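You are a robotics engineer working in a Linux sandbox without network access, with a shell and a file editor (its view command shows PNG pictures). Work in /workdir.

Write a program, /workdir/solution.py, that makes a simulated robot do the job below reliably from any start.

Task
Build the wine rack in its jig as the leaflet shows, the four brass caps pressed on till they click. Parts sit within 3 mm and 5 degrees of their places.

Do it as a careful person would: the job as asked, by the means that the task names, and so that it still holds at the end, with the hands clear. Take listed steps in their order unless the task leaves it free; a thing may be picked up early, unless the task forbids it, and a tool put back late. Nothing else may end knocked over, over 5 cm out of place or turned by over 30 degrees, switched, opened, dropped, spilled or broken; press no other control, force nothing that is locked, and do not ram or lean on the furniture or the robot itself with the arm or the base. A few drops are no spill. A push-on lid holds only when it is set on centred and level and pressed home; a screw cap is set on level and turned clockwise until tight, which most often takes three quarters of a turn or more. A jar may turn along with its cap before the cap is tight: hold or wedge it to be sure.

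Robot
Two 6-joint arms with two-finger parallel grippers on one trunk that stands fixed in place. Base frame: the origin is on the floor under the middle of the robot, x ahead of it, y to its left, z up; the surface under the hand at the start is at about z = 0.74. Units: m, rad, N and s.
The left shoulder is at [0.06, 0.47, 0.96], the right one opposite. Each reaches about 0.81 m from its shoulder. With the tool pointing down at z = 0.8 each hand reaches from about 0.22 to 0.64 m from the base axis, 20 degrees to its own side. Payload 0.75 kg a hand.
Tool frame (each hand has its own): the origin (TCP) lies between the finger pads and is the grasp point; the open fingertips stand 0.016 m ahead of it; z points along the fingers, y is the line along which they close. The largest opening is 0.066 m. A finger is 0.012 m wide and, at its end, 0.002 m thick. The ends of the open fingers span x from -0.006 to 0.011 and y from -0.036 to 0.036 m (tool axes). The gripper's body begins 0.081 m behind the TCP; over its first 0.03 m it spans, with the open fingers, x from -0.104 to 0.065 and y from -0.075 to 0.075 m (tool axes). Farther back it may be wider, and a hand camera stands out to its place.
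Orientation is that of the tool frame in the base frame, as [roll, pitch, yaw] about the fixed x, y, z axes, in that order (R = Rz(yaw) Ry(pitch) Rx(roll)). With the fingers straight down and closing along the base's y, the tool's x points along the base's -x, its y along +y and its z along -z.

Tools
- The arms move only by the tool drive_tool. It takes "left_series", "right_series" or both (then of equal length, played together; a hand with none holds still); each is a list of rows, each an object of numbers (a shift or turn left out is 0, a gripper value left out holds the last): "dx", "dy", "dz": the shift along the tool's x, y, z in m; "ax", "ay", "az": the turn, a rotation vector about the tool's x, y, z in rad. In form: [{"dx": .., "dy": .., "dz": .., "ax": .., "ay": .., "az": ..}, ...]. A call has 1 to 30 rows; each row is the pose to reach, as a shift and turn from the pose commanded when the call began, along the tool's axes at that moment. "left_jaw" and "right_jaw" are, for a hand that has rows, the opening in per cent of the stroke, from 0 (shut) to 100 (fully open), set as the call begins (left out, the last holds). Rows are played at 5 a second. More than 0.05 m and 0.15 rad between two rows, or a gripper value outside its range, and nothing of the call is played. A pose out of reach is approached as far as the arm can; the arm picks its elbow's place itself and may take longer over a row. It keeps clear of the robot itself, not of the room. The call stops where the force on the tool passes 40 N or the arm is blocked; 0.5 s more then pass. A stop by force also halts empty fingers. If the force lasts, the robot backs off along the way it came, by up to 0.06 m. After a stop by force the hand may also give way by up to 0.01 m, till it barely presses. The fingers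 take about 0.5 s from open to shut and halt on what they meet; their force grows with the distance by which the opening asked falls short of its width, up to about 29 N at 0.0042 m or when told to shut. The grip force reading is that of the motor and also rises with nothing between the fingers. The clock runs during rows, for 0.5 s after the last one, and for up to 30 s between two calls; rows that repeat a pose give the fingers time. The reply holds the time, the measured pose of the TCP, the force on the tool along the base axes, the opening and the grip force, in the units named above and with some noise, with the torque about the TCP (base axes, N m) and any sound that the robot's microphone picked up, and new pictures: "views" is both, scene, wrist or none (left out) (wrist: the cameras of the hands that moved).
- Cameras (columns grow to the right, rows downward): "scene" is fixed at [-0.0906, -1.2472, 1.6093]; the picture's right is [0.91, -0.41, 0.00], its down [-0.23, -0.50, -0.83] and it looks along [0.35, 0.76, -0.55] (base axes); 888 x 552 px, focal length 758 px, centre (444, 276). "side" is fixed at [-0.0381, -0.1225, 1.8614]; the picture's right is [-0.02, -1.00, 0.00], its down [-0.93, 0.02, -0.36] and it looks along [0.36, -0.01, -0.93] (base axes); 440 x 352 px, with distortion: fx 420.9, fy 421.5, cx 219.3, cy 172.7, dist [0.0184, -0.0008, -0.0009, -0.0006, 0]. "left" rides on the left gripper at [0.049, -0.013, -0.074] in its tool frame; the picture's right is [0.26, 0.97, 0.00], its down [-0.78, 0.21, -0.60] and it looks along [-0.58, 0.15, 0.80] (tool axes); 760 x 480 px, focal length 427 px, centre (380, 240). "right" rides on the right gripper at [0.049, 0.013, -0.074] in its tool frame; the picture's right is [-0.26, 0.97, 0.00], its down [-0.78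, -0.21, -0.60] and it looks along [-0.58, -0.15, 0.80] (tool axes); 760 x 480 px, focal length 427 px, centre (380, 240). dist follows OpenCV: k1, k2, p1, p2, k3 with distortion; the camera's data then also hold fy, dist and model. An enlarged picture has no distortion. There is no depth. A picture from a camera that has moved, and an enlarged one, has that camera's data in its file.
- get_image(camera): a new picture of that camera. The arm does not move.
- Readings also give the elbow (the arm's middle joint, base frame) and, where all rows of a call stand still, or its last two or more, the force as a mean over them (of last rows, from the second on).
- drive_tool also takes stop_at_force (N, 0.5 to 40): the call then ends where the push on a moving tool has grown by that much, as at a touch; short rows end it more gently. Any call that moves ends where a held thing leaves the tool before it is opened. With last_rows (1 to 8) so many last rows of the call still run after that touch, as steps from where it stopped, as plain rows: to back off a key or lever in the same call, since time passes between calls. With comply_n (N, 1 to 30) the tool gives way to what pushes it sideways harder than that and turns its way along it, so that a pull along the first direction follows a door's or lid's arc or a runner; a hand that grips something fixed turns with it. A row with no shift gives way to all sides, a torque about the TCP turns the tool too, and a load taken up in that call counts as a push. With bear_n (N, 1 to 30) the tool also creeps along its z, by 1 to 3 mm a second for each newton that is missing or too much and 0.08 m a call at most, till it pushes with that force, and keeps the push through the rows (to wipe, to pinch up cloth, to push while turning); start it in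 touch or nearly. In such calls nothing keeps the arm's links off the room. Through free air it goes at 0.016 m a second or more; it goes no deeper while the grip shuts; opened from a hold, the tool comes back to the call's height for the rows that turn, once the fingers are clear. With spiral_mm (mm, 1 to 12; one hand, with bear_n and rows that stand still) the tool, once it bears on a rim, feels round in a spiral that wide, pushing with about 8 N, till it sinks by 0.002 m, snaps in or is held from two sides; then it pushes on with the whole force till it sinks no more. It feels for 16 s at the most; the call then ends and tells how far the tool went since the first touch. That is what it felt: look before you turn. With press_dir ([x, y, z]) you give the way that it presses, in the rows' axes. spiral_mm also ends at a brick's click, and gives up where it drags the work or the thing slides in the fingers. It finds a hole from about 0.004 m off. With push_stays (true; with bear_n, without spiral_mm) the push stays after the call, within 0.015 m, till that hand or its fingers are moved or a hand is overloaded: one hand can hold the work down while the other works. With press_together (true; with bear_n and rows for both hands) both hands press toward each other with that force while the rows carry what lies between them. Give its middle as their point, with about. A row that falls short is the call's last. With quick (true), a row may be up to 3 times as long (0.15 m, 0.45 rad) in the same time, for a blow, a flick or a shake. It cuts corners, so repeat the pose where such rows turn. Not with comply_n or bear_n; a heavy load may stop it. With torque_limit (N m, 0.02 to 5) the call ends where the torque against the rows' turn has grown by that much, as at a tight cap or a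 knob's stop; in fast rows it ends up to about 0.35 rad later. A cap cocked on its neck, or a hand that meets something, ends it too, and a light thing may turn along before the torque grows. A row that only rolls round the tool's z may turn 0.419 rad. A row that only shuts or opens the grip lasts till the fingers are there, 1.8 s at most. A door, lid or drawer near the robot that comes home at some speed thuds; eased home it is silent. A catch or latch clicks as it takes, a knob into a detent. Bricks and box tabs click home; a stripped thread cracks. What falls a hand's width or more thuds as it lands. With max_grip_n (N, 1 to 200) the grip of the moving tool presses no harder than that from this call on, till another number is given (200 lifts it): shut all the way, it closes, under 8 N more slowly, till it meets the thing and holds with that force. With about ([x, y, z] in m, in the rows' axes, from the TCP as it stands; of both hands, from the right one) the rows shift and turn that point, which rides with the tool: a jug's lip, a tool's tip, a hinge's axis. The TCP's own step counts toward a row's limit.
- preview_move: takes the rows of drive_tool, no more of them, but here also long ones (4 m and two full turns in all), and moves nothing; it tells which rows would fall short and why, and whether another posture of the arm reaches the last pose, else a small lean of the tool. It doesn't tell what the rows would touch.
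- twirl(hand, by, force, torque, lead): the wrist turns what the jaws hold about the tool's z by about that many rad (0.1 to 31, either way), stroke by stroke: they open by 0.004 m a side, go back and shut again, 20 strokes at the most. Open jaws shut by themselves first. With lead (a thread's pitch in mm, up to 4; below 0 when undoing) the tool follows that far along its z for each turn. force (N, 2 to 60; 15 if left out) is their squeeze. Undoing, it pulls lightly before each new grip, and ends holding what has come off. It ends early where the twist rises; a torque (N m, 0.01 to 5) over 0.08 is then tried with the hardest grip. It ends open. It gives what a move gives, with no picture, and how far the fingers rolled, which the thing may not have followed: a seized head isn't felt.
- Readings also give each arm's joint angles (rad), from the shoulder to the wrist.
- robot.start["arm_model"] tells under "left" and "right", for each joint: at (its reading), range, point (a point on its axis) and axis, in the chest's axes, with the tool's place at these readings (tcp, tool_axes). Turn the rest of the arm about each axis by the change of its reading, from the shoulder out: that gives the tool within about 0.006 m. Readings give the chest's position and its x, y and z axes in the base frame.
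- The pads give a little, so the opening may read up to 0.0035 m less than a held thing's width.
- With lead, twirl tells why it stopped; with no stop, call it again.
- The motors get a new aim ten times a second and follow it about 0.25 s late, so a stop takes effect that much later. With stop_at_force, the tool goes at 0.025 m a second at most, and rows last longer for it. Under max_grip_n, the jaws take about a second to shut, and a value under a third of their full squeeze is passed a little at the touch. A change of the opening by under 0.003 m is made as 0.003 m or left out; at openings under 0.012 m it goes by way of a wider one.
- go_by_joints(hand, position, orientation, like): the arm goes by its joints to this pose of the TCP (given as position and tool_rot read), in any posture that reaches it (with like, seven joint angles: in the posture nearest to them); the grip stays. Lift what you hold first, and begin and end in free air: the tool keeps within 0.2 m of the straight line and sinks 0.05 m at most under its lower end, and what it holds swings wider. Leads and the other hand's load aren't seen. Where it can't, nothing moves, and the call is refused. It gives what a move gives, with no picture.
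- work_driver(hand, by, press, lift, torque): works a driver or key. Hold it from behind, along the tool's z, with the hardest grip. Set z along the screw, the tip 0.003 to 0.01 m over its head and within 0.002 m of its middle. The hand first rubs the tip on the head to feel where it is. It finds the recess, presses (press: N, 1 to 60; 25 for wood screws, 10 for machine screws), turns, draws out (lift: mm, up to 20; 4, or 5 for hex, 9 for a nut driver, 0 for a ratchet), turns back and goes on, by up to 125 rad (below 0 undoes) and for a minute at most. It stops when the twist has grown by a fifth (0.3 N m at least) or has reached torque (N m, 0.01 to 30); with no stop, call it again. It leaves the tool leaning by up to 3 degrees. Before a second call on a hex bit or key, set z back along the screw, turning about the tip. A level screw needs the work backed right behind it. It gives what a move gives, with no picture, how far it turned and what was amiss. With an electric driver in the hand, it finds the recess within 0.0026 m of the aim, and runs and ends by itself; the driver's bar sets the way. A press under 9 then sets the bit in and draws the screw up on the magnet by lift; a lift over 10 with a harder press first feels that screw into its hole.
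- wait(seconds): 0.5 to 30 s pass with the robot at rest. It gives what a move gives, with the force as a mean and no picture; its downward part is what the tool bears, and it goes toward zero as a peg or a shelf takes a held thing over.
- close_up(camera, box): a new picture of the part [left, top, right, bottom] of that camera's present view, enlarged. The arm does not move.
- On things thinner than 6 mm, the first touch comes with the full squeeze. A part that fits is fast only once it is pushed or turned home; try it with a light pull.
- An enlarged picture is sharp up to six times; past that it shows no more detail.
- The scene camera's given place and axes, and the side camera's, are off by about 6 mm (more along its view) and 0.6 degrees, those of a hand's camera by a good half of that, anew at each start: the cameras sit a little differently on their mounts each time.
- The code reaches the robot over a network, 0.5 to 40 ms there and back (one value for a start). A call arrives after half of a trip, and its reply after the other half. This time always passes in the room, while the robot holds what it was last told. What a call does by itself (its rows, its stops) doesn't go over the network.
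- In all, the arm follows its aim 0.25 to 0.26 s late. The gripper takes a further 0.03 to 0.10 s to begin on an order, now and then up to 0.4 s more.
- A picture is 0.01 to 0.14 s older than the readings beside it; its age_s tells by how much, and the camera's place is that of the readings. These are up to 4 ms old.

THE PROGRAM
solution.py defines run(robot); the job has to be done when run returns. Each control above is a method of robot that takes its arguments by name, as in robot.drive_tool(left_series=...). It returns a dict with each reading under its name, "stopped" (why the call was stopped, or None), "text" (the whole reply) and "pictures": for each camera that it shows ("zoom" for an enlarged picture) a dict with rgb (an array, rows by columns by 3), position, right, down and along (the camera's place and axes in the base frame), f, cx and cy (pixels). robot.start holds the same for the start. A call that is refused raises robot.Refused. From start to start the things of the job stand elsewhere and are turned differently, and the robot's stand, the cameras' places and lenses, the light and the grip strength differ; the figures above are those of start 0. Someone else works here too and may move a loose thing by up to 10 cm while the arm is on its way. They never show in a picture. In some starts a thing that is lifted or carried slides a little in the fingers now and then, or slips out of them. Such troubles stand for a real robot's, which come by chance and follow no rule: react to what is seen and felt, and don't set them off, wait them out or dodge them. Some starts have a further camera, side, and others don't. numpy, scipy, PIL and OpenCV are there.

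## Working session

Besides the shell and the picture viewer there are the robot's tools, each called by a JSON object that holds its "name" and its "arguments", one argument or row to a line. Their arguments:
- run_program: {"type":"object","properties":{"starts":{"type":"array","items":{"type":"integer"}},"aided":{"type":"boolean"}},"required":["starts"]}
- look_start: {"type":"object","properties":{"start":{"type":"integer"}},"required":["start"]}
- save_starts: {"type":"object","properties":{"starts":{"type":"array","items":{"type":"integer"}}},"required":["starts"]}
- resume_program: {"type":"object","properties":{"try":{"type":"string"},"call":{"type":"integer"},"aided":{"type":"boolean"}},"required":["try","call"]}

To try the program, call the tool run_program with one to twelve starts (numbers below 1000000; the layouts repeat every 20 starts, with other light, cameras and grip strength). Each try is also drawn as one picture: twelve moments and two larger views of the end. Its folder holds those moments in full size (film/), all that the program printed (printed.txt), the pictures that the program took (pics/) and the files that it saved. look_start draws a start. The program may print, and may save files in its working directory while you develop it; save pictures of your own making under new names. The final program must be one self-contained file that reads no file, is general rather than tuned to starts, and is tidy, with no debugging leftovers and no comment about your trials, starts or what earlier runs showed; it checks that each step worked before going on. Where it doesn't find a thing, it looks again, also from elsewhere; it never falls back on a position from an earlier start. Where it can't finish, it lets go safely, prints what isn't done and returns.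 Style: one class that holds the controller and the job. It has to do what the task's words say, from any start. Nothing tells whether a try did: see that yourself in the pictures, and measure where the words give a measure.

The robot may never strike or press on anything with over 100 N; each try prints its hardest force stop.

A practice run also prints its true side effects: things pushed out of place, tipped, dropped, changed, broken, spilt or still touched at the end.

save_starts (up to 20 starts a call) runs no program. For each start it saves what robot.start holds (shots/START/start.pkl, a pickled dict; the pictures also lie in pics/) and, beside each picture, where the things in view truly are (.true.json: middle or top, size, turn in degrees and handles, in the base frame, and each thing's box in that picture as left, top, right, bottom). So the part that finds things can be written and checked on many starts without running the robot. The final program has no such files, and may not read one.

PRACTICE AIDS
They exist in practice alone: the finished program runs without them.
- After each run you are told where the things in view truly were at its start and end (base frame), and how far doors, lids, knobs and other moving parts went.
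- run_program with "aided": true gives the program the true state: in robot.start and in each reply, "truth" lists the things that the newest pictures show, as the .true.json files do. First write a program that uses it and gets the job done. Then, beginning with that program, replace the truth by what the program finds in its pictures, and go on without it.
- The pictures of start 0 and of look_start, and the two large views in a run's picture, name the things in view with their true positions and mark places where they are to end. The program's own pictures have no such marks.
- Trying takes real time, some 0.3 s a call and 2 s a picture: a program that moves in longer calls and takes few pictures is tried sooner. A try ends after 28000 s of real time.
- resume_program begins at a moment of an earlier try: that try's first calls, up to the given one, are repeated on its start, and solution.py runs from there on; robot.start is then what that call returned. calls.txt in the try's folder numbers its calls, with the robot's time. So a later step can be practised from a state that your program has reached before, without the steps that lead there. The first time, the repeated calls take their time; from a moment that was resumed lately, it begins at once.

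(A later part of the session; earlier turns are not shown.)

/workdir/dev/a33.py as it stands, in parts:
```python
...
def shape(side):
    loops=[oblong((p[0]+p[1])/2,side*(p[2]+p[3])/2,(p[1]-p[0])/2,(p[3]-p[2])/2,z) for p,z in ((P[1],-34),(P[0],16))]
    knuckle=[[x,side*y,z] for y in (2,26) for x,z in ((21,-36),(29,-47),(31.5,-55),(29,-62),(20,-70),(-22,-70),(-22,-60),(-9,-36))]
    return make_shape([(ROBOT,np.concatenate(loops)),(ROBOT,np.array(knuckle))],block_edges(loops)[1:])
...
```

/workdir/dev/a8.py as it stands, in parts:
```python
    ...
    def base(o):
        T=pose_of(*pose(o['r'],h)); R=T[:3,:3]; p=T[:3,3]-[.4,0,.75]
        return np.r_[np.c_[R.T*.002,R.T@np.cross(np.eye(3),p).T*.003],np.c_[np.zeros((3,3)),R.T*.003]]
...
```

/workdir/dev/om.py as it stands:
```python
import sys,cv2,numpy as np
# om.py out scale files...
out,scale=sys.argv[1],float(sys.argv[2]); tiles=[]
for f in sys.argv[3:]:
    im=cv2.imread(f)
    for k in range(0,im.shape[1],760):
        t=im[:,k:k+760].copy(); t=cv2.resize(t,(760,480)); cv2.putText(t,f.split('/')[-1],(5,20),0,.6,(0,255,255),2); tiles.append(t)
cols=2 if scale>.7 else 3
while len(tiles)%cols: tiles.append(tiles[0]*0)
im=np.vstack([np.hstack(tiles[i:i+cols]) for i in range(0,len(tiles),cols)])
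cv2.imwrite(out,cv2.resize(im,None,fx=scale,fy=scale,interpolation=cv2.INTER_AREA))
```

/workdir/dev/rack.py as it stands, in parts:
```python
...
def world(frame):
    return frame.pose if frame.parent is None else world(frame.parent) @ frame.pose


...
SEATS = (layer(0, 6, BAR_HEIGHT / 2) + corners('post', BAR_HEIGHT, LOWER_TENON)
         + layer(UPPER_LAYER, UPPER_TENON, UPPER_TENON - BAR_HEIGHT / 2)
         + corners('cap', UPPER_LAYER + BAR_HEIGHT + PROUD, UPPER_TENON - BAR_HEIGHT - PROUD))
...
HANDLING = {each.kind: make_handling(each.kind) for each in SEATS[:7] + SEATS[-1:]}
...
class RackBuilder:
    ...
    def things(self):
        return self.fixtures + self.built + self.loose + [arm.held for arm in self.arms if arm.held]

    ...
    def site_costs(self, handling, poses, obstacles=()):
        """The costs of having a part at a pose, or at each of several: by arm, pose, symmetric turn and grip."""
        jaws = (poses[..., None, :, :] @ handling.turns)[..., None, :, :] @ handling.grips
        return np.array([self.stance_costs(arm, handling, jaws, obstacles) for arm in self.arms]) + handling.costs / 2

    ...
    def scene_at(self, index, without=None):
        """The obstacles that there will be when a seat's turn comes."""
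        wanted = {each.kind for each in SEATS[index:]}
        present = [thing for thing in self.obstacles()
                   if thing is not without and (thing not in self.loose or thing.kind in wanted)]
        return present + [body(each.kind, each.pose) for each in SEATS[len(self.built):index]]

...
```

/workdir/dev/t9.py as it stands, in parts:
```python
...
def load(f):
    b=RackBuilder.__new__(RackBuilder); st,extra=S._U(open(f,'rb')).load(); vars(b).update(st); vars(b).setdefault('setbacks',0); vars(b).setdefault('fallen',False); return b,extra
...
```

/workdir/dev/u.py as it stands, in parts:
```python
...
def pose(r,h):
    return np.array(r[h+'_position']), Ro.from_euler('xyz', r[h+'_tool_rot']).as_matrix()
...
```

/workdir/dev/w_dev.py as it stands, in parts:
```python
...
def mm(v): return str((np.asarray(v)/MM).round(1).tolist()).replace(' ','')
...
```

```bash
cd /workdir/runs/027_start56; ls | head -80; sed -n 17,160p dbg.txt | cut -c1-210
```

```text
all.pkl
calls.txt
dbg.txt
drives.pkl
film
film.png
o0008.jpg
o0013.jpg
o0016.jpg
o0019.jpg
o0022.jpg
o0025.jpg
o0028.jpg
o0031.jpg
o0036.jpg
o0039.jpg
o0042.jpg
o0045.jpg
o0048.jpg
o0051.jpg
o0054.jpg
o0059.jpg
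o0065.jpg
o0070.jpg
o0072.jpg
o0076.jpg
o0082.jpg
o0085.jpg
o0088.jpg
o0091.jpg
o0094.jpg
o0097.jpg
o0100.jpg
o0105.jpg
o0108.jpg
o0111.jpg
o0114.jpg
o0117.jpg
o0120.jpg
o0123.jpg
o0128.jpg
o0131.jpg
o0134.jpg
o0137.jpg
o0140.jpg
o0143.jpg
o0146.jpg
o0151.jpg
o0154.jpg
o0157.jpg
o0160.jpg
o0163.jpg
o0166.jpg
o0169.jpg
o0174.jpg
o0177.jpg
o0180.jpg
o0183.jpg
o0186.jpg
o0189.jpg
o0192.jpg
o0197.jpg
o0200.jpg
o0203.jpg
o0206.jpg
o0209.jpg
o0212.jpg
o0215.jpg
o0220.jpg
o0227.jpg
o0235.jpg
o0239.jpg
o0244.jpg
o0247.jpg
o0251.jpg
o0254.jpg
o0264.jpg
o0267.jpg
o0270.jpg
o0273.jpg
54 72 survey [] []
54 72 PLAN 0 cap right cost 2.4 tilt 30 roll 0 at [0.0,0.0,8.8] from [154.7,-111.9,-8.0] to [-160.0,44.0,-8.0] 6.6s
59 114   obs True r 1.2mm 0.30d part [-0.2,0.3,-0.0] [0.0, -0.0, 0.4]  [sup 0.70 part 33,44/57 fill 0.93] 0.2s
60 115   settle True 1 [[0.5,-1.5,-1.2],[0.5,-1.5,-1.2]]
62 118   settle True 2 [[-0.5,-0.1,-0.6],[-0.5,-0.1,-0.6]]
65 121   obs True r 0.3mm 0.12d part [1.2,0.0,-0.6] [0.0, -0.4, 0.0]  [sup 0.67 part 49,75/79 fill 0.88] 0.2s
65 121  take True width 20.7
70 134   obs True r 0.6mm 0.07d part [-0.0,0.0,-0.1] [-0.1, 0.0, -0.0]  [sup 0.66 part 46,66/79 fill 0.88] 0.1s
71 136   settle True 1 [[1.1,-0.0,0.5],[1.1,-0.0,0.5]]
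72 136   obs True r 0.2mm 0.02d part [-0.0,0.0,0.1] [-0.1, -0.0, -0.0]  [sup 0.64 part 45,68/79 fill 0.88] 0.1s
73 137   settle True 1 [[-0.7,-0.2,-1.2],[-0.7,-0.2,-1.2]]
76 140   obs True r 0.3mm 0.10d part [0.2,0.2,-2.8] [0.3, -0.5, -0.2]  [sup 0.64 part 35,47/57 fill 0.87] [sup 0.66 part 38,52/57 fill 0.87] 0.3s
76 140  release True [0.5,0.4,0.0]
76 140 PLAN none
76 140 PLAN none
82 172   obs True l 0.6mm 0.20d  0.2s
85 176   obs True l 0.8mm 0.19d  0.2s
88 180   obs True l 0.6mm 0.11d  0.2s
91 184   obs True l 0.3mm 0.12d  0.3s
94 188   obs True l 0.6mm 0.04d  0.2s
97 191   obs True l 0.4mm 0.05d  0.3s
100 195   obs True l 0.5mm 0.07d  0.3s
105 205   obs True r 0.7mm 0.15d  0.3s
108 209   obs True r 0.9mm 0.09d  0.3s
111 213   obs True r 0.2mm 0.04d  0.2s
114 216   obs True r 0.2mm 0.09d  0.3s
117 220   obs True r 0.4mm 0.05d  0.2s
120 224   obs True r 0.2mm 0.02d  0.2s
123 227   obs True r 0.4mm 0.03d  0.2s
123 227 survey [] []
123 227 PLAN none
123 227 PLAN none
123 227 PLAN none
128 263   obs True l 0.6mm 0.06d  0.2s
131 267   obs True l 0.7mm 0.05d  0.3s
134 271   obs True l 0.4mm 0.05d  0.2s
137 274   obs True l 0.5mm 0.11d  0.3s
140 278   obs True l 0.1mm 0.03d  0.2s
143 281   obs True l 0.2mm 0.07d  0.2s
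146 285   obs True l 0.3mm 0.05d  0.2s
151 295   obs True r 0.5mm 0.09d  0.2s
154 299   obs True r 0.4mm 0.11d  0.3s
157 303   obs True r 0.1mm 0.08d  0.2s
160 306   obs True r 0.1mm 0.04d  0.2s
163 310   obs True r 0.2mm 0.03d  0.2s
166 313   obs True r 0.2mm 0.02d  0.3s
169 318   obs True r 0.2mm 0.11d  0.2s
169 318 survey [] []
169 318 PLAN none
169 318 PLAN none
169 318 PLAN none
174 353   obs True l 0.2mm 0.03d  0.2s
177 357   obs True l 0.2mm 0.11d  0.2s
180 360   obs True l 0.1mm 0.02d  0.1s
183 364   obs True l 0.2mm 0.05d  0.2s
186 368   obs True l 0.2mm 0.04d  0.2s
189 371   obs True l 0.2mm 0.11d  0.2s
192 375   obs True l 0.2mm 0.03d  0.3s
197 386   obs True r 0.2mm 0.09d  0.2s
200 390   obs True r 0.1mm 0.11d  0.3s
203 393   obs True r 0.1mm 0.08d  0.2s
206 397   obs True r 0.2mm 0.04d  0.3s
209 401   obs True r 0.1mm 0.05d  0.3s
212 404   obs True r 0.2mm 0.04d  0.2s
215 408   obs True r 0.3mm 0.04d  0.2s
215 408 survey [] []
215 408 PLAN 0 rail right cost 3.4 tilt -36 roll 0 at [-68.0,0.0,1.0] from [-78.8,-384.8,0.7] to [104.0,0.0,9.0] 5.4s
220 427   obs True r 0.9mm 0.42d part [-0.5,-0.1,0.1] [-0.1, 0.1, -0.1]  [sup 0.65 part 113,152/164 fill 0.95] 0.3s
221 429   settle True 1 [[-0.9,-0.0,-1.3],[-0.9,-0.0,-1.3]]
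224 433   settle True 3 [[0.9,0.7,0.3],[0.9,0.7,0.3]]
227 436   obs True r 0.3mm 0.10d part [-0.4,0.0,0.4] [0.0, -0.1, 0.4]  [sup 0.63 part 142,202/242 fill 0.84] 0.3s
227 436  take True width 19.0
233 449  watcher True [-178.3,5.4,157.4] 0.2s
235 449   obs True r 0.8mm 0.24d l 0.9mm 0.29d part [0.4,0.1,-0.5] [-0.1, 0.2, -0.0]  [sup 0.61 part 322,454/560 fill 0.70] 0.5s
237 452   settle True 2 [[-0.2,0.7,1.8],[0.2,0.7,1.8]]
239 452   obs True r 0.4mm 0.23d l 0.2mm 0.10d part [-0.0,0.0,0.0] [0.0, -0.0, -0.1]  [sup 0.59 part 304,466/559 fill 0.68] 0.7s
239 452   dip [[-0.4,0.3,-4.4],[0.5,0.3,-4.7]]
240 455   dip [[0.3,-0.6,2.0],[0.7,-0.6,1.9]]
241 457   dip [[-1.7,-1.7,-1.6],[-1.3,-1.6,-3.3]]
242 458   dip [[0.2,-0.0,3.2],[-0.5,-0.0,1.7]]
244 458   obs True r 0.1mm 0.16d l 0.1mm 0.07d part [0.0,0.1,-0.1] [0.1, 0.1, -0.1]  [sup 0.59 part 297,461/552 fill 0.66] 1.1s
244 458  enter False [[0.2,-0.1,3.0],[-0.4,-0.1,1.9]]
247 461   obs True r 0.2mm 0.08d l 0.2mm 0.06d part [-0.0,-0.0,-0.0] [0.1, -0.0, -0.0]  [sup 0.59 part 306,462/559 fill 0.70] 0.6s
247 461   dip [[0.1,0.0,-3.3],[-0.4,0.0,-3.7]]
248 463   dip [[-1.1,-1.5,1.3],[-1.2,-1.5,0.3]]
249 465   dip [[0.2,-0.9,3.2],[-0.1,-0.9,1.5]]
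251 465   obs True r 0.2mm 0.16d l 0.2mm 0.08d part [0.0,0.0,0.0] [-0.0, -0.4, -0.1]  [sup 0.60 part 301,458/551 fill 0.68] 1.1s
251 465  enter False [[0.0,-1.1,3.3],[0.6,-1.1,0.3]]
254 467   obs True r 0.1mm 0.06d l 0.1mm 0.06d part [-0.0,-0.0,0.1] [0.0, -0.0, -0.0]  [sup 0.61 part 310,468/557 fill 0.72] 0.5s
254 467   dip [[1.6,-0.1,-0.1],[2.5,-0.1,-2.6]]
255 470   dip [[-0.4,-1.3,2.6],[-2.0,-1.3,1.1]]
256 472   dip [[-0.7,-0.3,2.7],[-1.6,-0.2,1.2]]
257 473    STOP stopped in row 3 (right hand): the force on the tool passed its limit at 40 N (the reading
257 473   dip [[1.6,0.8,1.4],[1.9,0.8,1.2]]
259 475   dip [[-0.8,-1.5,1.9],[-0.4,-1.4,0.8]]
260 476    STOP stopped in row 3 (right hand): the force on the tool passed its limit at 40 N (the reading
260 476   dip [[0.8,1.0,2.2],[0.6,1.0,1.7]]
260 476  enter False [[0.8,1.0,2.2],[0.6,1.0,1.7]]
264 478   obs True r 0.3mm 0.20d l 0.1mm 0.03d part [0.0,-0.1,0.1] [-0.0, -0.3, -0.1]  [sup 0.61 part 309,460/558 fill 0.68] 0.5s
264 478   dip [[2.1,1.6,0.6],[2.7,1.6,-0.1]]
265 480   dip [[-0.3,-0.3,3.0],[0.2,-0.3,2.7]]
267 480   obs True r 0.2mm 0.12d l 0.0mm 0.02d part [0.0,0.0,-0.0] [0.0, 0.0, -0.1]  [sup 0.61 part 303,450/545 fill 0.72] 1.0s
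267 480  enter True [[-0.1,-0.3,2.9],[0.5,-0.3,2.6]]
270 483   obs True r 0.1mm 0.06d l 0.1mm 0.02d part [-0.0,0.0,-0.0] [0.0, 0.1, -0.1]  [sup 0.60 part 309,468/557 fill 0.68] 1.1s
271 485    STOP stopped in row 3 (right hand): the force on the tool passed its limit at 40 N (the reading
273 485   obs True r 0.1mm 0.07d l 0.0mm 0.01d part [0.0,0.0,-0.1] [0.0, 0.1, -0.0]  [sup 0.61 part 314,464/555 fill 0.73] 1.0s
277 488   obs True r 0.3mm 0.02d l 0.1mm 0.10d part [-0.0,-0.0,-0.1] [0.0, -0.3, -0.0]  [sup 0.60 part 308,468/560 fill 0.70] 1.0s
277 488  lower False [[-1.7,-1.9,-6.1],[-1.8,-1.9,-8.6]]
280 490   obs True r 0.3mm 0.11d l 0.2mm 0.07d part [0.0,0.0,0.0] [-0.0, 0.0, -0.0]  [sup 0.60 part 313,476/563 fill 0.70] 0.5s
280 490   dip [[0.4,-0.0,1.6],[0.7,-0.0,1.3]]
281 493    STOP stopped in row 6 (right hand): the force on the tool passed its limit at 40 N (the reading
281 493   dip [[-0.5,-0.4,2.4],[-0.3,-0.4,2.1]]
283 495   dip [[0.3,-0.1,3.2],[-0.1,-0.1,2.1]]
285 495   obs True r 0.2mm 0.12d l 0.2mm 0.07d part [-0.0,-0.1,0.1] [-0.0, 0.0, -0.0]  [sup 0.60 part 310,458/557 fill 0.72] 1.0s
285 495  enter False [[0.1,-0.3,3.0],[-0.0,-0.3,2.2]]
288 498   obs True r 0.1mm 0.09d l 0.0mm 0.01d part [-0.0,-0.1,0.1] [-0.1, 0.0, 0.0]  [sup 0.61 part 325,490/582 fill 0.71] 0.7s
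288 498   dip [[1.3,0.9,1.1],[1.0,0.9,2.0]]
289 500   dip [[-0.8,-0.4,2.4],[-0.3,-0.4,1.6]]
290 502   dip [[-0.7,-0.5,2.4],[-0.2,-0.5,1.6]]
291 504   dip [[0.0,0.4,3.2],[0.3,0.4,2.7]]
293 504   obs True r 0.2mm 0.08d l 0.2mm 0.06d part [-0.0,-0.0,0.1] [-0.1, -0.2, -0.0]  [sup 0.61 part 325,491/579 fill 0.70] 1.5s
293 504  enter False [[-0.1,0.3,3.2],[0.5,0.3,2.2]]
296 507   obs True r 0.2mm 0.05d l 0.1mm 0.01d part [-0.0,-0.0,0.1] [-0.1, -0.0, 0.0]  [sup 0.61 part 322,491/579 fill 0.71] 0.6s
296 507   dip [[0.6,0.6,2.3],[0.9,0.6,2.2]]
297 509   dip [[-1.7,-0.8,-0.1],[-1.7,-0.8,-0.7]]
298 511   dip [[0.1,0.4,3.3],[-0.6,0.4,1.8]]
300 511   obs True r 0.1mm 0.07d l 0.1mm 0.01d part [0.0,0.0,-0.1] [-0.0, 0.0, 0.0]  [sup 0.60 part 319,486/585 fill 0.68] 1.4s
300 511  enter False [[0.1,0.4,3.2],[-0.5,0.4,1.7]]
303 514   obs True r 0.2mm 0.04d l 0.0mm 0.02d part [-0.0,-0.0,-0.1] [-0.1, 0.0, 0.1]  [sup 0.61 part 334,505/591 fill 0.67] 0.7s
303 514   dip [[2.0,1.3,-0.8],[1.6,1.3,-1.0]]
304 516   dip [[-0.3,-0.6,2.7],[-0.5,-0.6,2.2]]
306 516   obs True r 0.2mm 0.12d l 0.1mm 0.02d part [0.0,-0.0,0.0] [-0.1, -0.0, -0.0]  [sup 0.61 part 332,499/587 fill 0.72] 1.1s
306 516  enter False [[-0.5,-0.4,2.6],[-0.6,-0.4,2.2]]
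307 519  ASIDE
310 525   obs True r 0.2mm 0.15d part [-0.3,-0.2,0.7] [0.1, -0.1, -0.1]  [sup 0.59 part 142,225/274 fill 0.89] 0.5s
311 527   settle True 1 [[0.2,-0.3,1.2],[0.3,-0.3,0.9]]
312 527   obs True r 0.1mm 0.07d part [0.2,0.1,-0.5] [-0.1, 0.1, 0.1]  [sup 0.57 part 149,236/273 fill 0.88] 0.3s
314 530   settle True 2 [[0.2,-0.7,0.5],[1.4,-0.7,-0.1]]
317 532   obs True r 0.2mm 0.10d part [-1.0,-0.2,0.1] [-0.5, 0.3, -0.1]  [sup 0.66 part 118,160/171 fill 0.94] 0.7s
317 532  release True [-0.6,-0.3,0.0]
322 545 END built 0 cpu 168
```

View /workdir/runs/027_start56/film.png

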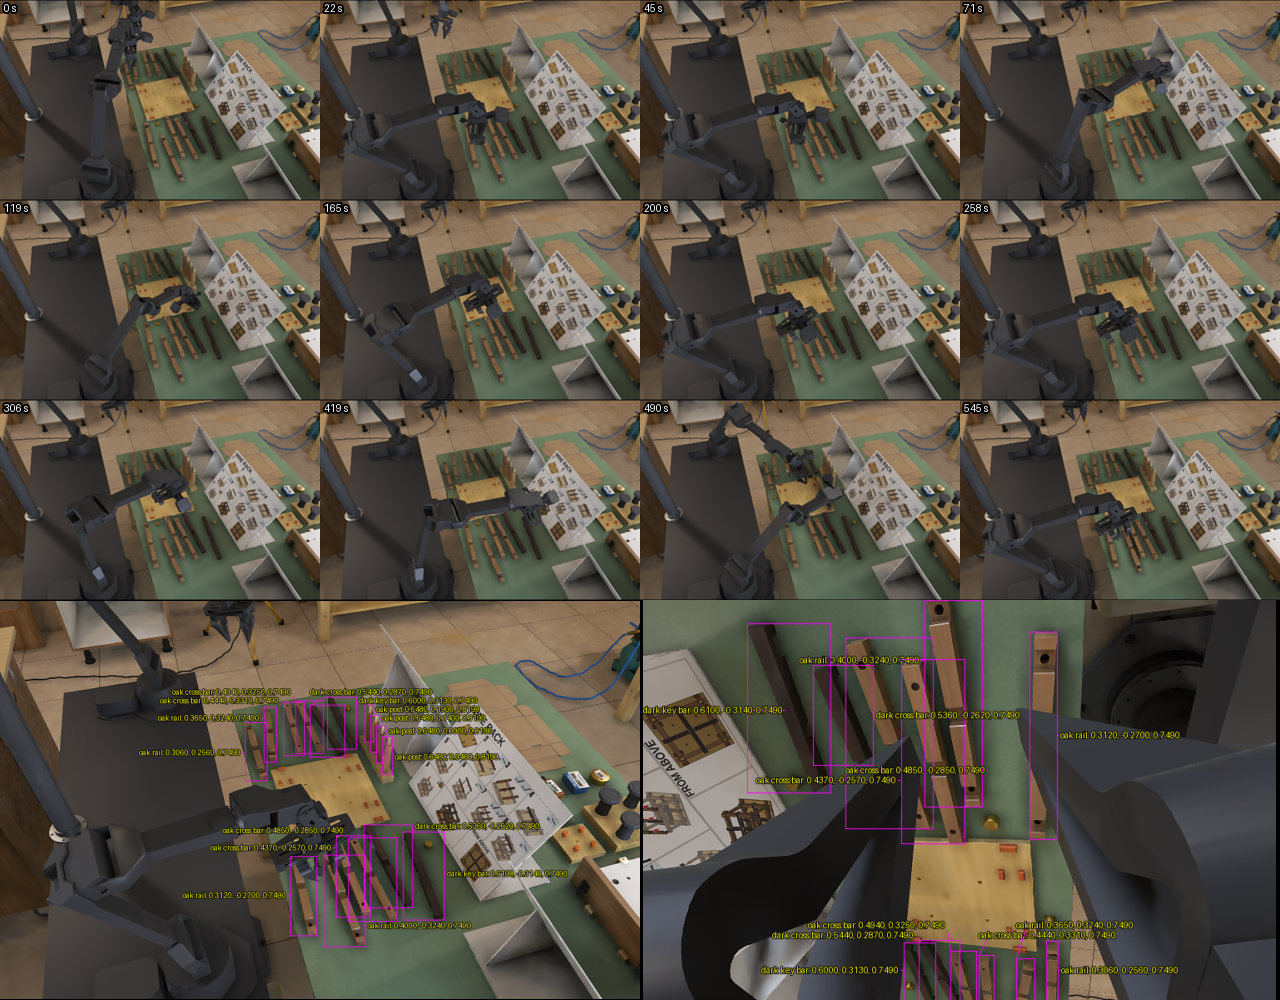

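```bash
cd /workdir/dev; cat t9.py; ls ../runs/027_start56 | grep -v jpg | tr '\n' ' '; python3 om.py m1.png 0.8 ../runs/027_start56/o0235.jpg ../runs/027_start56/o0273.jpg ../runs/027_start56/o0054.jpg ../runs/027_start56/o0076.jpg
```

```text
import sys,pickle,time,os
sys.path.insert(0,'..')
from solution import *
import solution as S
np.set_printoptions(suppress=True,linewidth=200)
def load(f):
    b=RackBuilder.__new__(RackBuilder); st,extra=S._U(open(f,'rb')).load(); vars(b).update(st); vars(b).setdefault('setbacks',0); vars(b).setdefault('fallen',False); return b,extra
def held_case(f):
    b,_=load(f); b.lost=[]; m=b.plan(); arm,part=m.arm,m.part
    arm.q=b.joints_for(arm,lifted(part.kind,part.pose@m.grip))[0]; arm.width=HANDLING[part.kind].width; b.pose_arm(arm)
    b.loose.remove(part); part.pose=inverse(m.grip); part.parent=arm.grip; arm.grip.pose=shift(); arm.held=part
    h=HANDLING[part.kind]; t=m.target
    st=t.pose@h.turns@m.grip; turned=h.turns[b.stance_costs(arm,h,st,b.obstacles(),8).argmin()]
    goal=b.joints_for(arm,shift(z=t.depth+.025)@t.pose@turned@m.grip)[0]
    return b,arm,goal
CASES=[('15',541),('15',593),('15',687),('5',637),('16',844),('17',549)]
if __name__=='__main__':
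  for s,n in CASES:
    b,arm,goal=held_case('../runs/019_start%s/state%d.pkl'%(s,n))
    T=world(arm.jaws); print(s,n,arm.name,mm(T[:3,3]),'z',T[:3,2].round(2),'x',T[:3,0].round(2))
    for name,d in(('up',lambda k:shift(z=k)@T),('back',lambda k:T@shift(z=-k))):
        q=b.joints_for(arm,np.array([d(k) for k in np.arange(0,.2,.025)]))[0]
        print('  ',name,mm(b.room(arm,q,arm.width,b.obstacles(),arm.held)))
    t=time.process_time(); p=b.route(arm,goal,arm.width); print('  route',None if p is None else len(p),round(time.process_time()-t,2))
all.pkl calls.txt dbg.txt drives.pkl film film.png obs220.pkl obs227.pkl obs235.pkl obs239.pkl obs244.pkl obs247.pkl obs251.pkl obs254.pkl obs264.pkl obs267.pkl obs270.pkl obs273.pkl obs277.pkl obs280.pkl obs285.pkl obs288.pkl obs293.pkl obs296.pkl obs300.pkl obs303.pkl obs306.pkl obs310.pkl obs312.pkl obs317.pkl obs59.pkl obs65.pkl obs70.pkl obs72.pkl obs76.pkl pics printed.txt solution.py state123.pkl state169.pkl state215.pkl state54.pkl state76.pkl views123.pkl views169.pkl views215.pkl 
```

View /workdir/dev/m1.png

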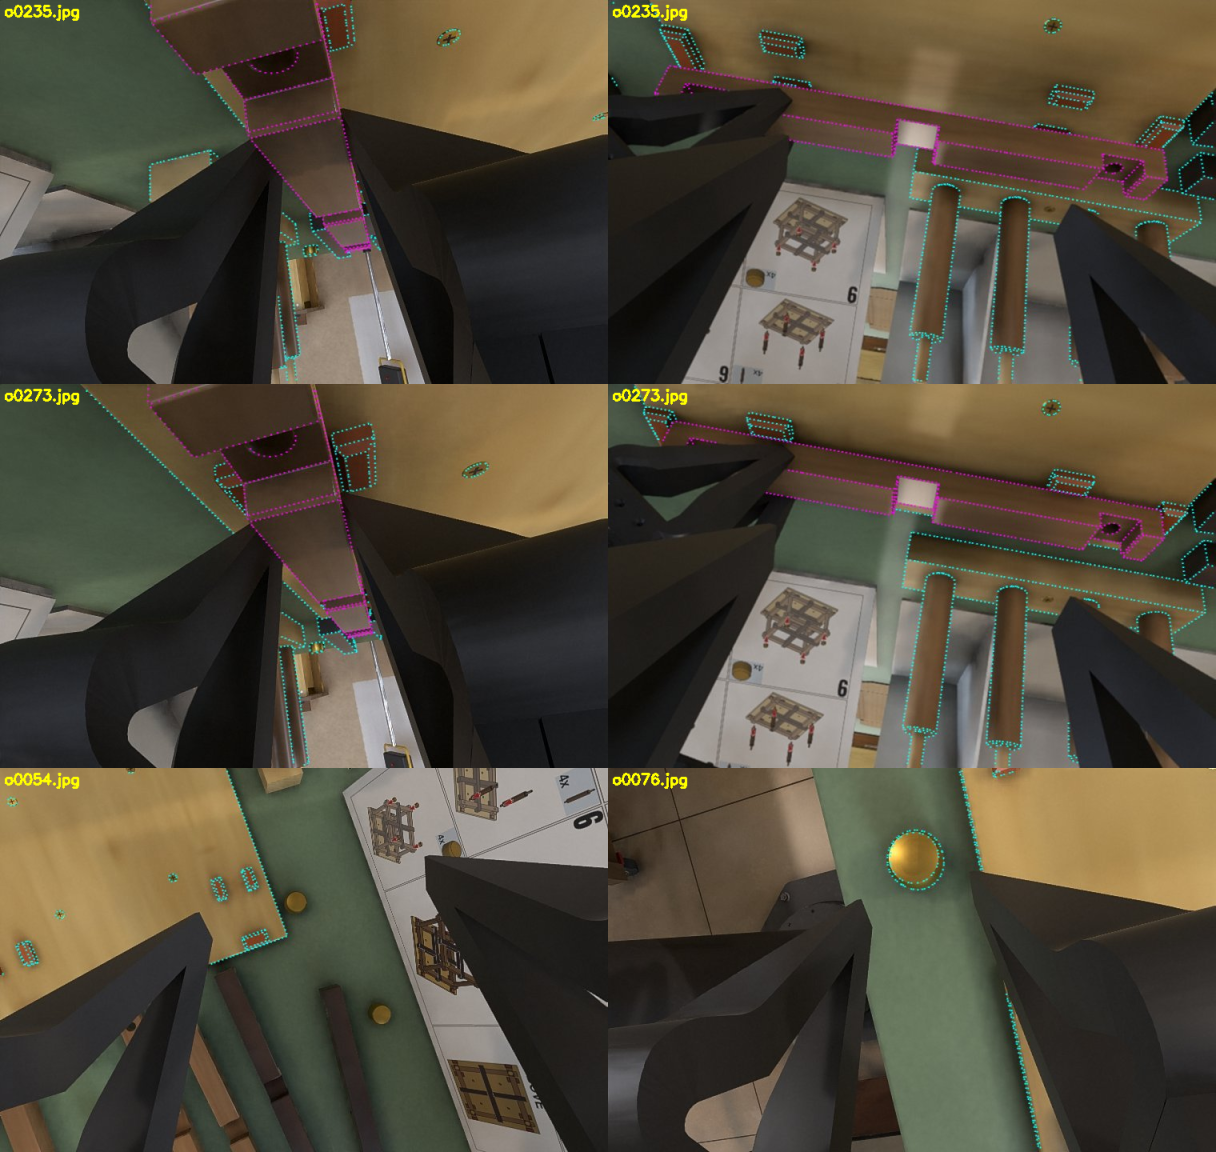

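```bash
cd /workdir/dev; cat src/f_survey.py src/d_job.py
```

```text
    # ------------------------------------------------------------ finding things

    def find_jig(self):
        """Finds the jig, makes it the world's origin and locates both hands by it."""
        for x, y in ((-.1, .17), (-.02, .13), (-.14, .26)):
            views = [self.look_from(arm, np.array([x, side * y, .42]), np.array([x + .1, side * .06, 0]))
                     for arm, side in zip(self.arms, (1, -1))]
            views = [view for view in views if view]
            for view in views:
                self.locate_jaws(view)
            for view in views:
                chance = table_map([view], [], 0)
                for _, pose in oblongs(chance[..., PLY], chance[..., TABLE], *BOARD[:2], YAWS[:30] - 45 * DEG, 1):
                    self.fixtures = [self.jig]
                    self.move_origin(pose)
                    if self.observe([view]):
                        return [self.observe([other]) for other in views if other is not view]
                    self.move_origin(inverse(pose))
                    self.fixtures = []
        raise RuntimeError('the jig is not to be seen')

    def move_origin(self, pose):
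        self.keep_out[0].pose = inverse(pose) @ self.keep_out[0].pose
        for arm in self.arms:
            arm.stand = inverse(pose) @ arm.stand
            self.pose_arm(arm)

    def look_round(self, arm, stations):
        """Views of the table from the stations (eye x, y, z and target x, y) that the arm gets to."""
        views = []
        for station in stations:
            view = self.look_from(arm, np.array(station[:3]), np.r_[station[3:], 0])
            if view:
                self.locate_jaws(view)
                self.observe([view])
                views.append(self.freeze(view))
        return views

    def tour(self):
        """Views of the whole table, from slightly different places each time."""
        views = []
        for arm, side in zip(self.arms, (1, -1)):
            self.make_way(self.other(arm))
            jitter = self.rng.uniform(-.03, .03, 5) * bool(self.fixtures[1:] or self.setbacks)
            views += self.look_round(arm, np.multiply(STATIONS, [1, side, 1, 1, side]) + jitter)
        return views

    def match(self, views, things, scenery):
        """Fits a guessed thing, and those that ride on it, to the views; tells how well they show there."""
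        thing, scenery = things[0], scenery + things
        shown = [len(samples(view, things, scenery, 14).point) for view in views]
        best = [views[k] for k in np.argsort(shown)[::-1][:3] if shown[k] > .2 * max(shown)]
        if not best:
            return 0
        guess = thing.pose
        search(best[0], things, scenery, [thing], self.rng, 400)
        result = fit(best, things, scenery, [thing], [guess], (8, 5, 3, 3))
        thing.cov = result.cov[thing] + lying(thing.pose, 1.5, .5)
        notches = notches_agree(views, thing, scenery) if thing.kind in BARS else 0
        return result.support * np.mean([filled(best, each, scenery) for each in things]) ** .5 * (1 + notches / 2)

    def find_posts(self, views):
        """Finds the holder with the posts in it."""
        chance, tries = table_map(views, self.things(), TABLE_Z + HOLDER[2] * MM), []
        wood = chance[..., PLY] + chance[..., BEECH] + chance[..., OAK] / 2
        for _, spot in oblongs(wood, chance[..., TABLE], *HOLDER[1::-1], YAWS, 4):
            pose = shift(z=TABLE_Z + HOLDER[2] * MM) @ spot @ turn(2, 90 * DEG)
            holder = body('holder', pose, lying(pose, 10, 3))
            things = [holder] + [body('post', shift(y=y * MM), parent=holder) for y in HOLDER_HOLES]
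            tries.append((self.match(views, things, self.things()), things))
        score, things = max(tries, key=lambda row: row[0], default=(0, None))
        if score > SURE:
            self.holder = things[0]
            self.fixtures.append(self.holder)
            self.loose += [body('post', world(post), spread((1, 1, .3), (.4, .4, .01))) for post in things[1:]]

    def find_walls(self, views):
        """Keeps the arms off the leaflet and the other cards, which lean back from the far side of the table."""
        chance = table_map(views, self.things(), TABLE_Z)
        self.ground = cv2.morphologyEx(np.uint8(chance[..., TABLE] > .5), cv2.MORPH_CLOSE, np.ones((17, 17))) > 0
        self.ground[:, [0, -1]] = False
        card = (cv2.blur(chance[..., CARD], (3, 2)) > .6) & (MAP_GRID[..., 0] > BOARD[0] / 2 * MM)
        strips = card.reshape(len(card), -1, 5).any(2)
        feet = np.where(strips.any(0), MAP_GRID[strips.argmax(0), 0, 0] - 8 * MM, MAP_GRID[-1, 0, 0])
        feet = np.floor(np.minimum(feet, np.median(feet)) / .005) * .005
        firsts = np.flatnonzero(np.diff(feet, prepend=0))
        self.keep_out = [Frame(shift(feet[a], MAP_GRID[0, 5 * a, 1], TABLE_Z) @ turn(1, CARD_LEAN),
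                               shape=blocks_shape(((0, 0, 0), (200, 20 * (b - a), 400))))
                         for a, b in zip(firsts, [*firsts[1:], len(feet)])]

    def lacking(self, kind):
        return sum(each.kind == kind for each in SEATS) - sum(thing.kind == kind for thing in self.things())

    def forget_gone(self, views):
        """Forgets the loose parts whose places the views show bare."""
        for part in list(self.loose):
            chances = colours_at(views, part, self.things())
            if len(chances) > 12 and chances.mean() < .2:
                self.loose.remove(part)
                self.handy.discard(part.kind)

    def accept(self, score, part):
        """Takes a guessed part for real if it shows, is lacking and has room; tells whether it did."""
        if score > SURE and self.lacking(part.kind) > 0 and self.apart(part):
            self.loose.append(part)
        return part in self.loose

    def find_parts(self, views, kinds):
        """Looks on the table for lacking parts of kinds that look alike; notes the places that are in doubt."""
        handling, tries = HANDLING[kinds[0]], []
        length, width, height = handling.size / MM
        length = POST_LENGTH if 'post' in kinds else length
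        rests = handling.rests if self.fallen or 'post' in kinds else handling.rests[:1]
        chance = table_map(views, self.things() + self.keep_out, TABLE_Z + .7 * height * MM)
        unseen = ~chance.any(-1)
        inside, around = chance[..., SHAPES[kinds[0]].material] + .12 * unseen, chance[..., TABLE] + unseen
        for score, spot in oblongs(inside, around, length, width, YAWS if length > width else [0],
                                   sum(map(self.lacking, kinds)) + 3):
            guesses = [body(kind, pose, lying(pose, 10, 2)) for kind in kinds for pose in spot @ rests]
            tries.append((*max([(self.match(views, [guess], self.things()), guess) for guess in guesses],
                               key=lambda row: row[0]), score > .3 and self.on_ground(spot[:3, 3])))
        doubts = [part for score, part, hint in sorted(tries, key=lambda row: -row[0])
                  if not self.accept(score, part) and hint]
        self.lost += doubts[:sum(map(self.lacking, kinds))]

    def on_ground(self, points):
        cells = np.clip((points[..., :2] - MAP_GRID[0, 0]) // MAP_CELL, 0, np.array(self.ground.shape) - 1).astype(int)
        return self.ground[cells[..., 0], cells[..., 1]]

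    def apart(self, part):
        """Whether nearly all of a part's body is free of the other known things."""
        points, others = carry(world(part), part.shape.filling), [each for each in self.things() if each is not part]
        return np.mean(clearance(points[:, None], np.zeros(1), others) < -2 * MM) < .1

    def survey(self, views, guesses=()):
        """Brings the known parts into line with the views, trying the guesses, the next seat and the holder first."""
        if self.holder is None:
            self.find_posts(views)
        if not self.ground.any():
            self.find_walls(views)
        self.forget_gone(views)
        due = SEATS[len(self.built)]
        places = [(due.kind, due.pose)] * bool(self.built) + [('post', pose) for pose in self.sockets()]
        for part in [*guesses, *[body(kind, pose, spread(2, 1)) for kind, pose in places]]:
            if self.lacking(part.kind) > 0:
                self.accept(self.match(views, [part], self.things()) * (not self.on_table(part)), part)
        for kinds in (('rail', 'cross'), ('middle', 'key'), ('cap',), ('post',)):
            if sum(map(self.lacking, kinds)) > 0:
                self.find_parts(views, kinds)

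    def look_about(self, place):
        """Views of the surroundings of a place from the nearer arm."""
        arm = min(self.arms, key=lambda each: np.linalg.norm(each.base.pose[:3, 3] - place))
        self.make_way(self.other(arm))
        return self.look_round(arm, [(place[0] + x, place[1] + 1.2 * y, .36, place[0], place[1] + y)
                                     for x, y in ((-.1, -.09), (-.02, 0), (-.1, .09))])

    def seek(self, everywhere):
        """Looks for the parts that aren't known: about where they may be, and once all over the table."""
        views, toured = [], False
        for _ in range(4):
            guesses, self.lost = self.lost, []
            lacking = any(self.lacking(kind) > 0 for kind in HANDLING)
            if not toured and (everywhere or lacking and not guesses):
                views, toured = views + self.tour(), True
            elif not (lacking and guesses):
                break
            for guess in guesses:
                views += self.look_about(guess.pose[:3, 3])
            self.survey(views, list(filter(self.astray, guesses)))

# ---------------------------------------------------------------- the leaflet's steps and the ways to hold a part

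def seat(kind, x, y, z, yaw, depth):
    """A part's place in the rack, and how deep the part goes into what lies below it."""
    return Record(kind=kind, pose=shift(x * MM, y * MM, z * MM) @ turn(2, yaw * DEG), depth=depth * MM)


def layer(bottom, rail_depth, cross_depth):
    z, half = bottom + BAR_HEIGHT / 2, BAR_HEIGHT / 2
    return [seat('rail', PITCH, 0, z, 90, rail_depth), seat('rail', -PITCH, 0, z, 90, rail_depth),
            seat('cross', 0, PITCH, z, 0, cross_depth), seat('cross', 0, -PITCH, z, 0, cross_depth),
            seat('middle', 0, 0, z, 0, half), seat('key', 0, 0, z, 90, half)]


def corners(kind, z, depth):
    return [seat(kind, x * PITCH, y * PITCH, z, 0, depth) for x in (-1, 1) for y in (-1, 1)]


UPPER_LAYER = BAR_HEIGHT + POST_LENGTH
PROUD = 2  # How far a cap stands up till it is pressed.
SEATS = (layer(0, 6, BAR_HEIGHT / 2) + corners('post', BAR_HEIGHT, LOWER_TENON)
         + layer(UPPER_LAYER, UPPER_TENON, UPPER_TENON - BAR_HEIGHT / 2)
         + corners('cap', UPPER_LAYER + BAR_HEIGHT + PROUD, UPPER_TENON - BAR_HEIGHT - PROUD))
PAD = shift(4.75 * MM, 0, 11 * MM)
FINGERTIP = np.array([[-.3, 0, 16], [9.8, 0, 16]]) * MM


def grip_pose(kind, along, height, tilt, roll=0):
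    """The jaws in a part's frame, the fingertips' lowest corner at a height over its underside."""
    low = SHAPES[kind].lo[2] + 5 * MM * (abs(np.sin(tilt)) + np.cos(tilt)) + 14 * MM * abs(np.sin(roll))
    return shift(along, 0, low + height) @ turn(0, roll) @ turn(1, np.pi + tilt) @ inverse(PAD)


def lifted(kind, jaws):
    """Where the jaws go on taking a part: back the way they came with a cap, straight up with the others."""
    return jaws @ shift(z=-40 * MM) if kind == 'cap' else shift(z=35 * MM) @ jaws


def laid(shape, attitude):
    """The pose in which a shape that is turned so touches the table, its middle over the origin."""
    corners = carry(attitude, box(shape.lo, shape.hi))
    return shift(*-corners.mean(0)[:2], TABLE_Z - corners[:, 2].min()) @ attitude


def make_handling(kind):
    """How a kind of part is held (poses of the jaws in its frame, with costs), its symmetries and how it may lie."""
    if kind == 'post':
        places, steepest = [(0, z, (z - 60) / 200) for z in (60, 75, 90, 104)], 66
        attitudes = turn(1, np.array([90, -90]) * DEG)
    elif kind == 'cap':
        places, steepest, attitudes = [(0, 2, 0)], 48, [shift()]
    else:
        places, steepest = [(s * x, 3, (x / 100) ** 2) for x in (20, 36, 52, 68) for s in (-1, 1)], 42
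        attitudes = turn(0, np.arange(4) * 90 * DEG)
    tilts = np.arange(-steepest, steepest + 1, 6) * DEG
    grips = np.array([grip_pose(kind, x * MM, z * MM, tilt) for x, z, _ in places for tilt in tilts])
    costs = np.array([cost + .5 * (tilt - .1) ** 2 for _, _, cost in places for tilt in tilts])
    shape = SHAPES[kind]
    points, radii = hand_balls(shape.hi[1] - shape.lo[1] + 10 * MM)
    fits = clearance(carry(grips, points), radii, [body(kind, shift())]) > 1.5 * MM
    middle, size = (shape.hi + shape.lo) / 2, (shape.hi - shape.lo)[::-1 if kind == 'post' else 1]
    return Record(kind=kind, grips=grips[fits], costs=costs[fits], width=size[1], opening=size[1] + 10 * MM,
                  turns=turn(2, np.arange(0, 360, 180 if kind in BARS else 15) * DEG),
                  back=(70 if kind == 'post' else 45) * MM, middle=middle, size=size,
                  rests=np.array([laid(shape, attitude) for attitude in attitudes]))


HANDLING = {each.kind: make_handling(each.kind) for each in SEATS[:7] + SEATS[-1:]}
# How unsure a part's pose in the jaws is: on being taken, from look to look, and once it has slid.
TAKEN, CREEP = spread((2, .4, 2), (.5, 1.5, .5)), spread((.7, .15, .7), (.1, .5, .1))
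SLIDE = spread((4, .1, 4), (.1, 4, .1))
MOUNTED = spread(4, .3)
SEATED = spread((.8, .8, .3), .3)
YAWS = np.arange(0, 180, 3) * DEG
SURE = .35
DETOUR = 1.2
CARD_LEAN, TIPPING = 25 * DEG, 55 * DEG
# Places on the left to survey the table from (eye x, y, z and target x, y); the right arm mirrors them.
STATIONS = ((-.15, .11, .33, -.12, .03), (-.19, .3, .33, -.17, .29), (-.13, .38, .36, -.1, .42),
            (-.08, .28, .38, -.04, .28), (.03, .37, .36, .09, .42), (.04, .3, .36, .12, .3), (.1, .14, .34, .17, .1))
MOST_SETBACKS, MOST_MOVES = 8, 70
```

```bash
cd /workdir/dev; cat > t20.py <<'E'
from t9 import *
b,_=load('../runs/027_start56/state76.pkl')
print([ (k.kind if hasattr(k,'kind') else None) for k in b.things()])
for k in b.keep_out: print('keep',mm(k.pose[:3,3]),k.shape.boxes)
for a in b.arms: print(a.name, mm(a.base.pose[:3,3]))
h=HANDLING['rail']
for p in b.loose:
    print(p.kind,mm(p.pose[:3,3]),round(np.degrees(np.arctan2(p.pose[1,0],p.pose[0,0]))))
    if p.kind=='rail':
        c=b.site_costs(h,world(p),b.scene_at(0,p)); print('   take',c.min((1,2)))
for i in (0,1):
    c=b.site_costs(h,SEATS[i].pose,b.scene_at(i)); print('leave',i,c.min((1,2)))
    c=b.site_costs(h,SEATS[i].pose); print('leave free',i,c.min((1,2)))
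    for ob in b.scene_at(i):
        c=b.site_costs(h,SEATS[i].pose,[ob]).min((1,2))
        if c.min()>.3: print('   ',getattr(ob,'kind',None),mm(world(ob)[:3,3]),c)
E
python3 t20.py
```

```text
['jig', 'holder', 'post', 'post', 'post', 'post', 'rail', 'cross', 'rail', 'cross', 'cross', 'rail', 'cross', 'rail', 'key', 'middle', 'middle', 'key', 'cap', 'cap', 'cap', 'cap']
keep [165.0,-700.0,-8.0] [(array([0., 0., 0.]), array([0.2, 0.2, 0.4]))]
keep [250.0,-500.0,-8.0] [(array([0., 0., 0.]), array([0.2 , 0.06, 0.4 ]))]
keep [245.0,-440.0,-8.0] [(array([0., 0., 0.]), array([0.2 , 0.04, 0.4 ]))]
keep [240.0,-400.0,-8.0] [(array([0., 0., 0.]), array([0.2 , 0.36, 0.4 ]))]
keep [235.0,-40.0,-8.0] [(array([0., 0., 0.]), array([0.2 , 0.02, 0.4 ]))]
keep [240.0,-20.0,-8.0] [(array([0., 0., 0.]), array([0.2 , 0.02, 0.4 ]))]
keep [250.0,0.0,-8.0] [(array([0., 0., 0.]), array([0.2, 0.7, 0.4]))]
left [-407.5,454.7,208.2]
right [-405.8,-484.0,209.4]
post [182.7,174.8,14.0] 180
post [182.6,124.8,14.0] 180
post [182.6,74.8,14.0] 180
post [182.5,24.8,13.9] 180
rail [-159.8,241.2,1.0] 89
   take [0.02104502 1.17089168]
cross [-21.9,315.9,1.0] 86
rail [-100.5,308.9,1.2] 82
   take [0.0217396       inf]
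cross [28.1,309.6,1.2] 90
cross [20.7,-300.1,0.7] 93
rail [-78.3,-384.1,0.9] 94
   take [       inf 0.02207021]
cross [-27.6,-272.6,0.7] 91
rail [-152.0,-285.3,0.8] 87
   take [       inf 0.02270516]
key [145.2,-329.2,1.0] 85
middle [78.1,272.0,1.0] 95
middle [71.7,-277.7,0.9] 93
key [134.5,298.1,1.0] 89
cap [199.1,-249.8,-8.0] 0
cap [179.6,363.8,-8.0] 0
cap [-84.2,-176.9,-8.0] 0
cap [-159.5,44.4,-8.0] 75
leave 0 [inf inf]
leave free 0 [0.59263098 0.86086426]
     [0.0,0.0,-8.0] [0.88462815 1.24298058]
    jig [0.0,0.0,0.0] [1.01486013        inf]
    holder [182.6,99.8,14.0] [0.88462815 1.24298058]
    post [182.7,174.8,14.0] [1.44504781 1.24298058]
    post [182.6,124.8,14.0] [       inf 1.24298058]
    post [182.6,74.8,14.0] [0.88462815 1.24298058]
    post [182.5,24.8,13.9] [0.88462815 1.24298058]
    rail [-159.8,241.2,1.0] [0.88462815 1.24298058]
    cross [-21.9,315.9,1.0] [0.88462815 1.24298058]
    rail [-100.5,308.9,1.2] [0.88462815 1.24298058]
    cross [28.1,309.6,1.2] [0.88462815 1.24298058]
    cross [20.7,-300.1,0.7] [0.88462815 1.24298058]
    rail [-78.3,-384.1,0.9] [0.88462815 1.24298058]
    cross [-27.6,-272.6,0.7] [0.88462815 1.24298058]
    rail [-152.0,-285.3,0.8] [0.88462815 1.24298058]
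    key [145.2,-329.2,1.0] [0.88462815 1.24298058]
    middle [78.1,272.0,1.0] [0.99972722 1.24298058]
    middle [71.7,-277.7,0.9] [0.88462815 1.38031662]
    key [134.5,298.1,1.0] [0.99972722 1.24298058]
    cap [199.1,-249.8,-8.0] [0.88462815 1.24298058]
    cap [179.6,363.8,-8.0] [0.88462815 1.24298058]
    cap [-84.2,-176.9,-8.0] [0.88462815 1.24298058]
    cap [-159.5,44.4,-8.0] [0.88462815 1.24298058]
     [165.0,-700.0,-8.0] [0.88462815 1.24298058]
     [250.0,-500.0,-8.0] [0.88462815 1.24298058]
     [245.0,-440.0,-8.0] [0.88462815 1.24298058]
     [240.0,-400.0,-8.0] [0.88462815 1.24298058]
     [235.0,-40.0,-8.0] [0.88462815 1.24298058]
     [240.0,-20.0,-8.0] [0.88462815 1.24298058]
     [250.0,0.0,-8.0] [0.88462815 1.24298058]
     [-407.5,454.7,208.2] [0.88462815 1.24298058]
     [-405.8,-484.0,209.4] [0.88462815 1.24298058]
leave 1 [0.02000557 0.02045318]
leave free 1 [0.02000557 0.02045318]
```

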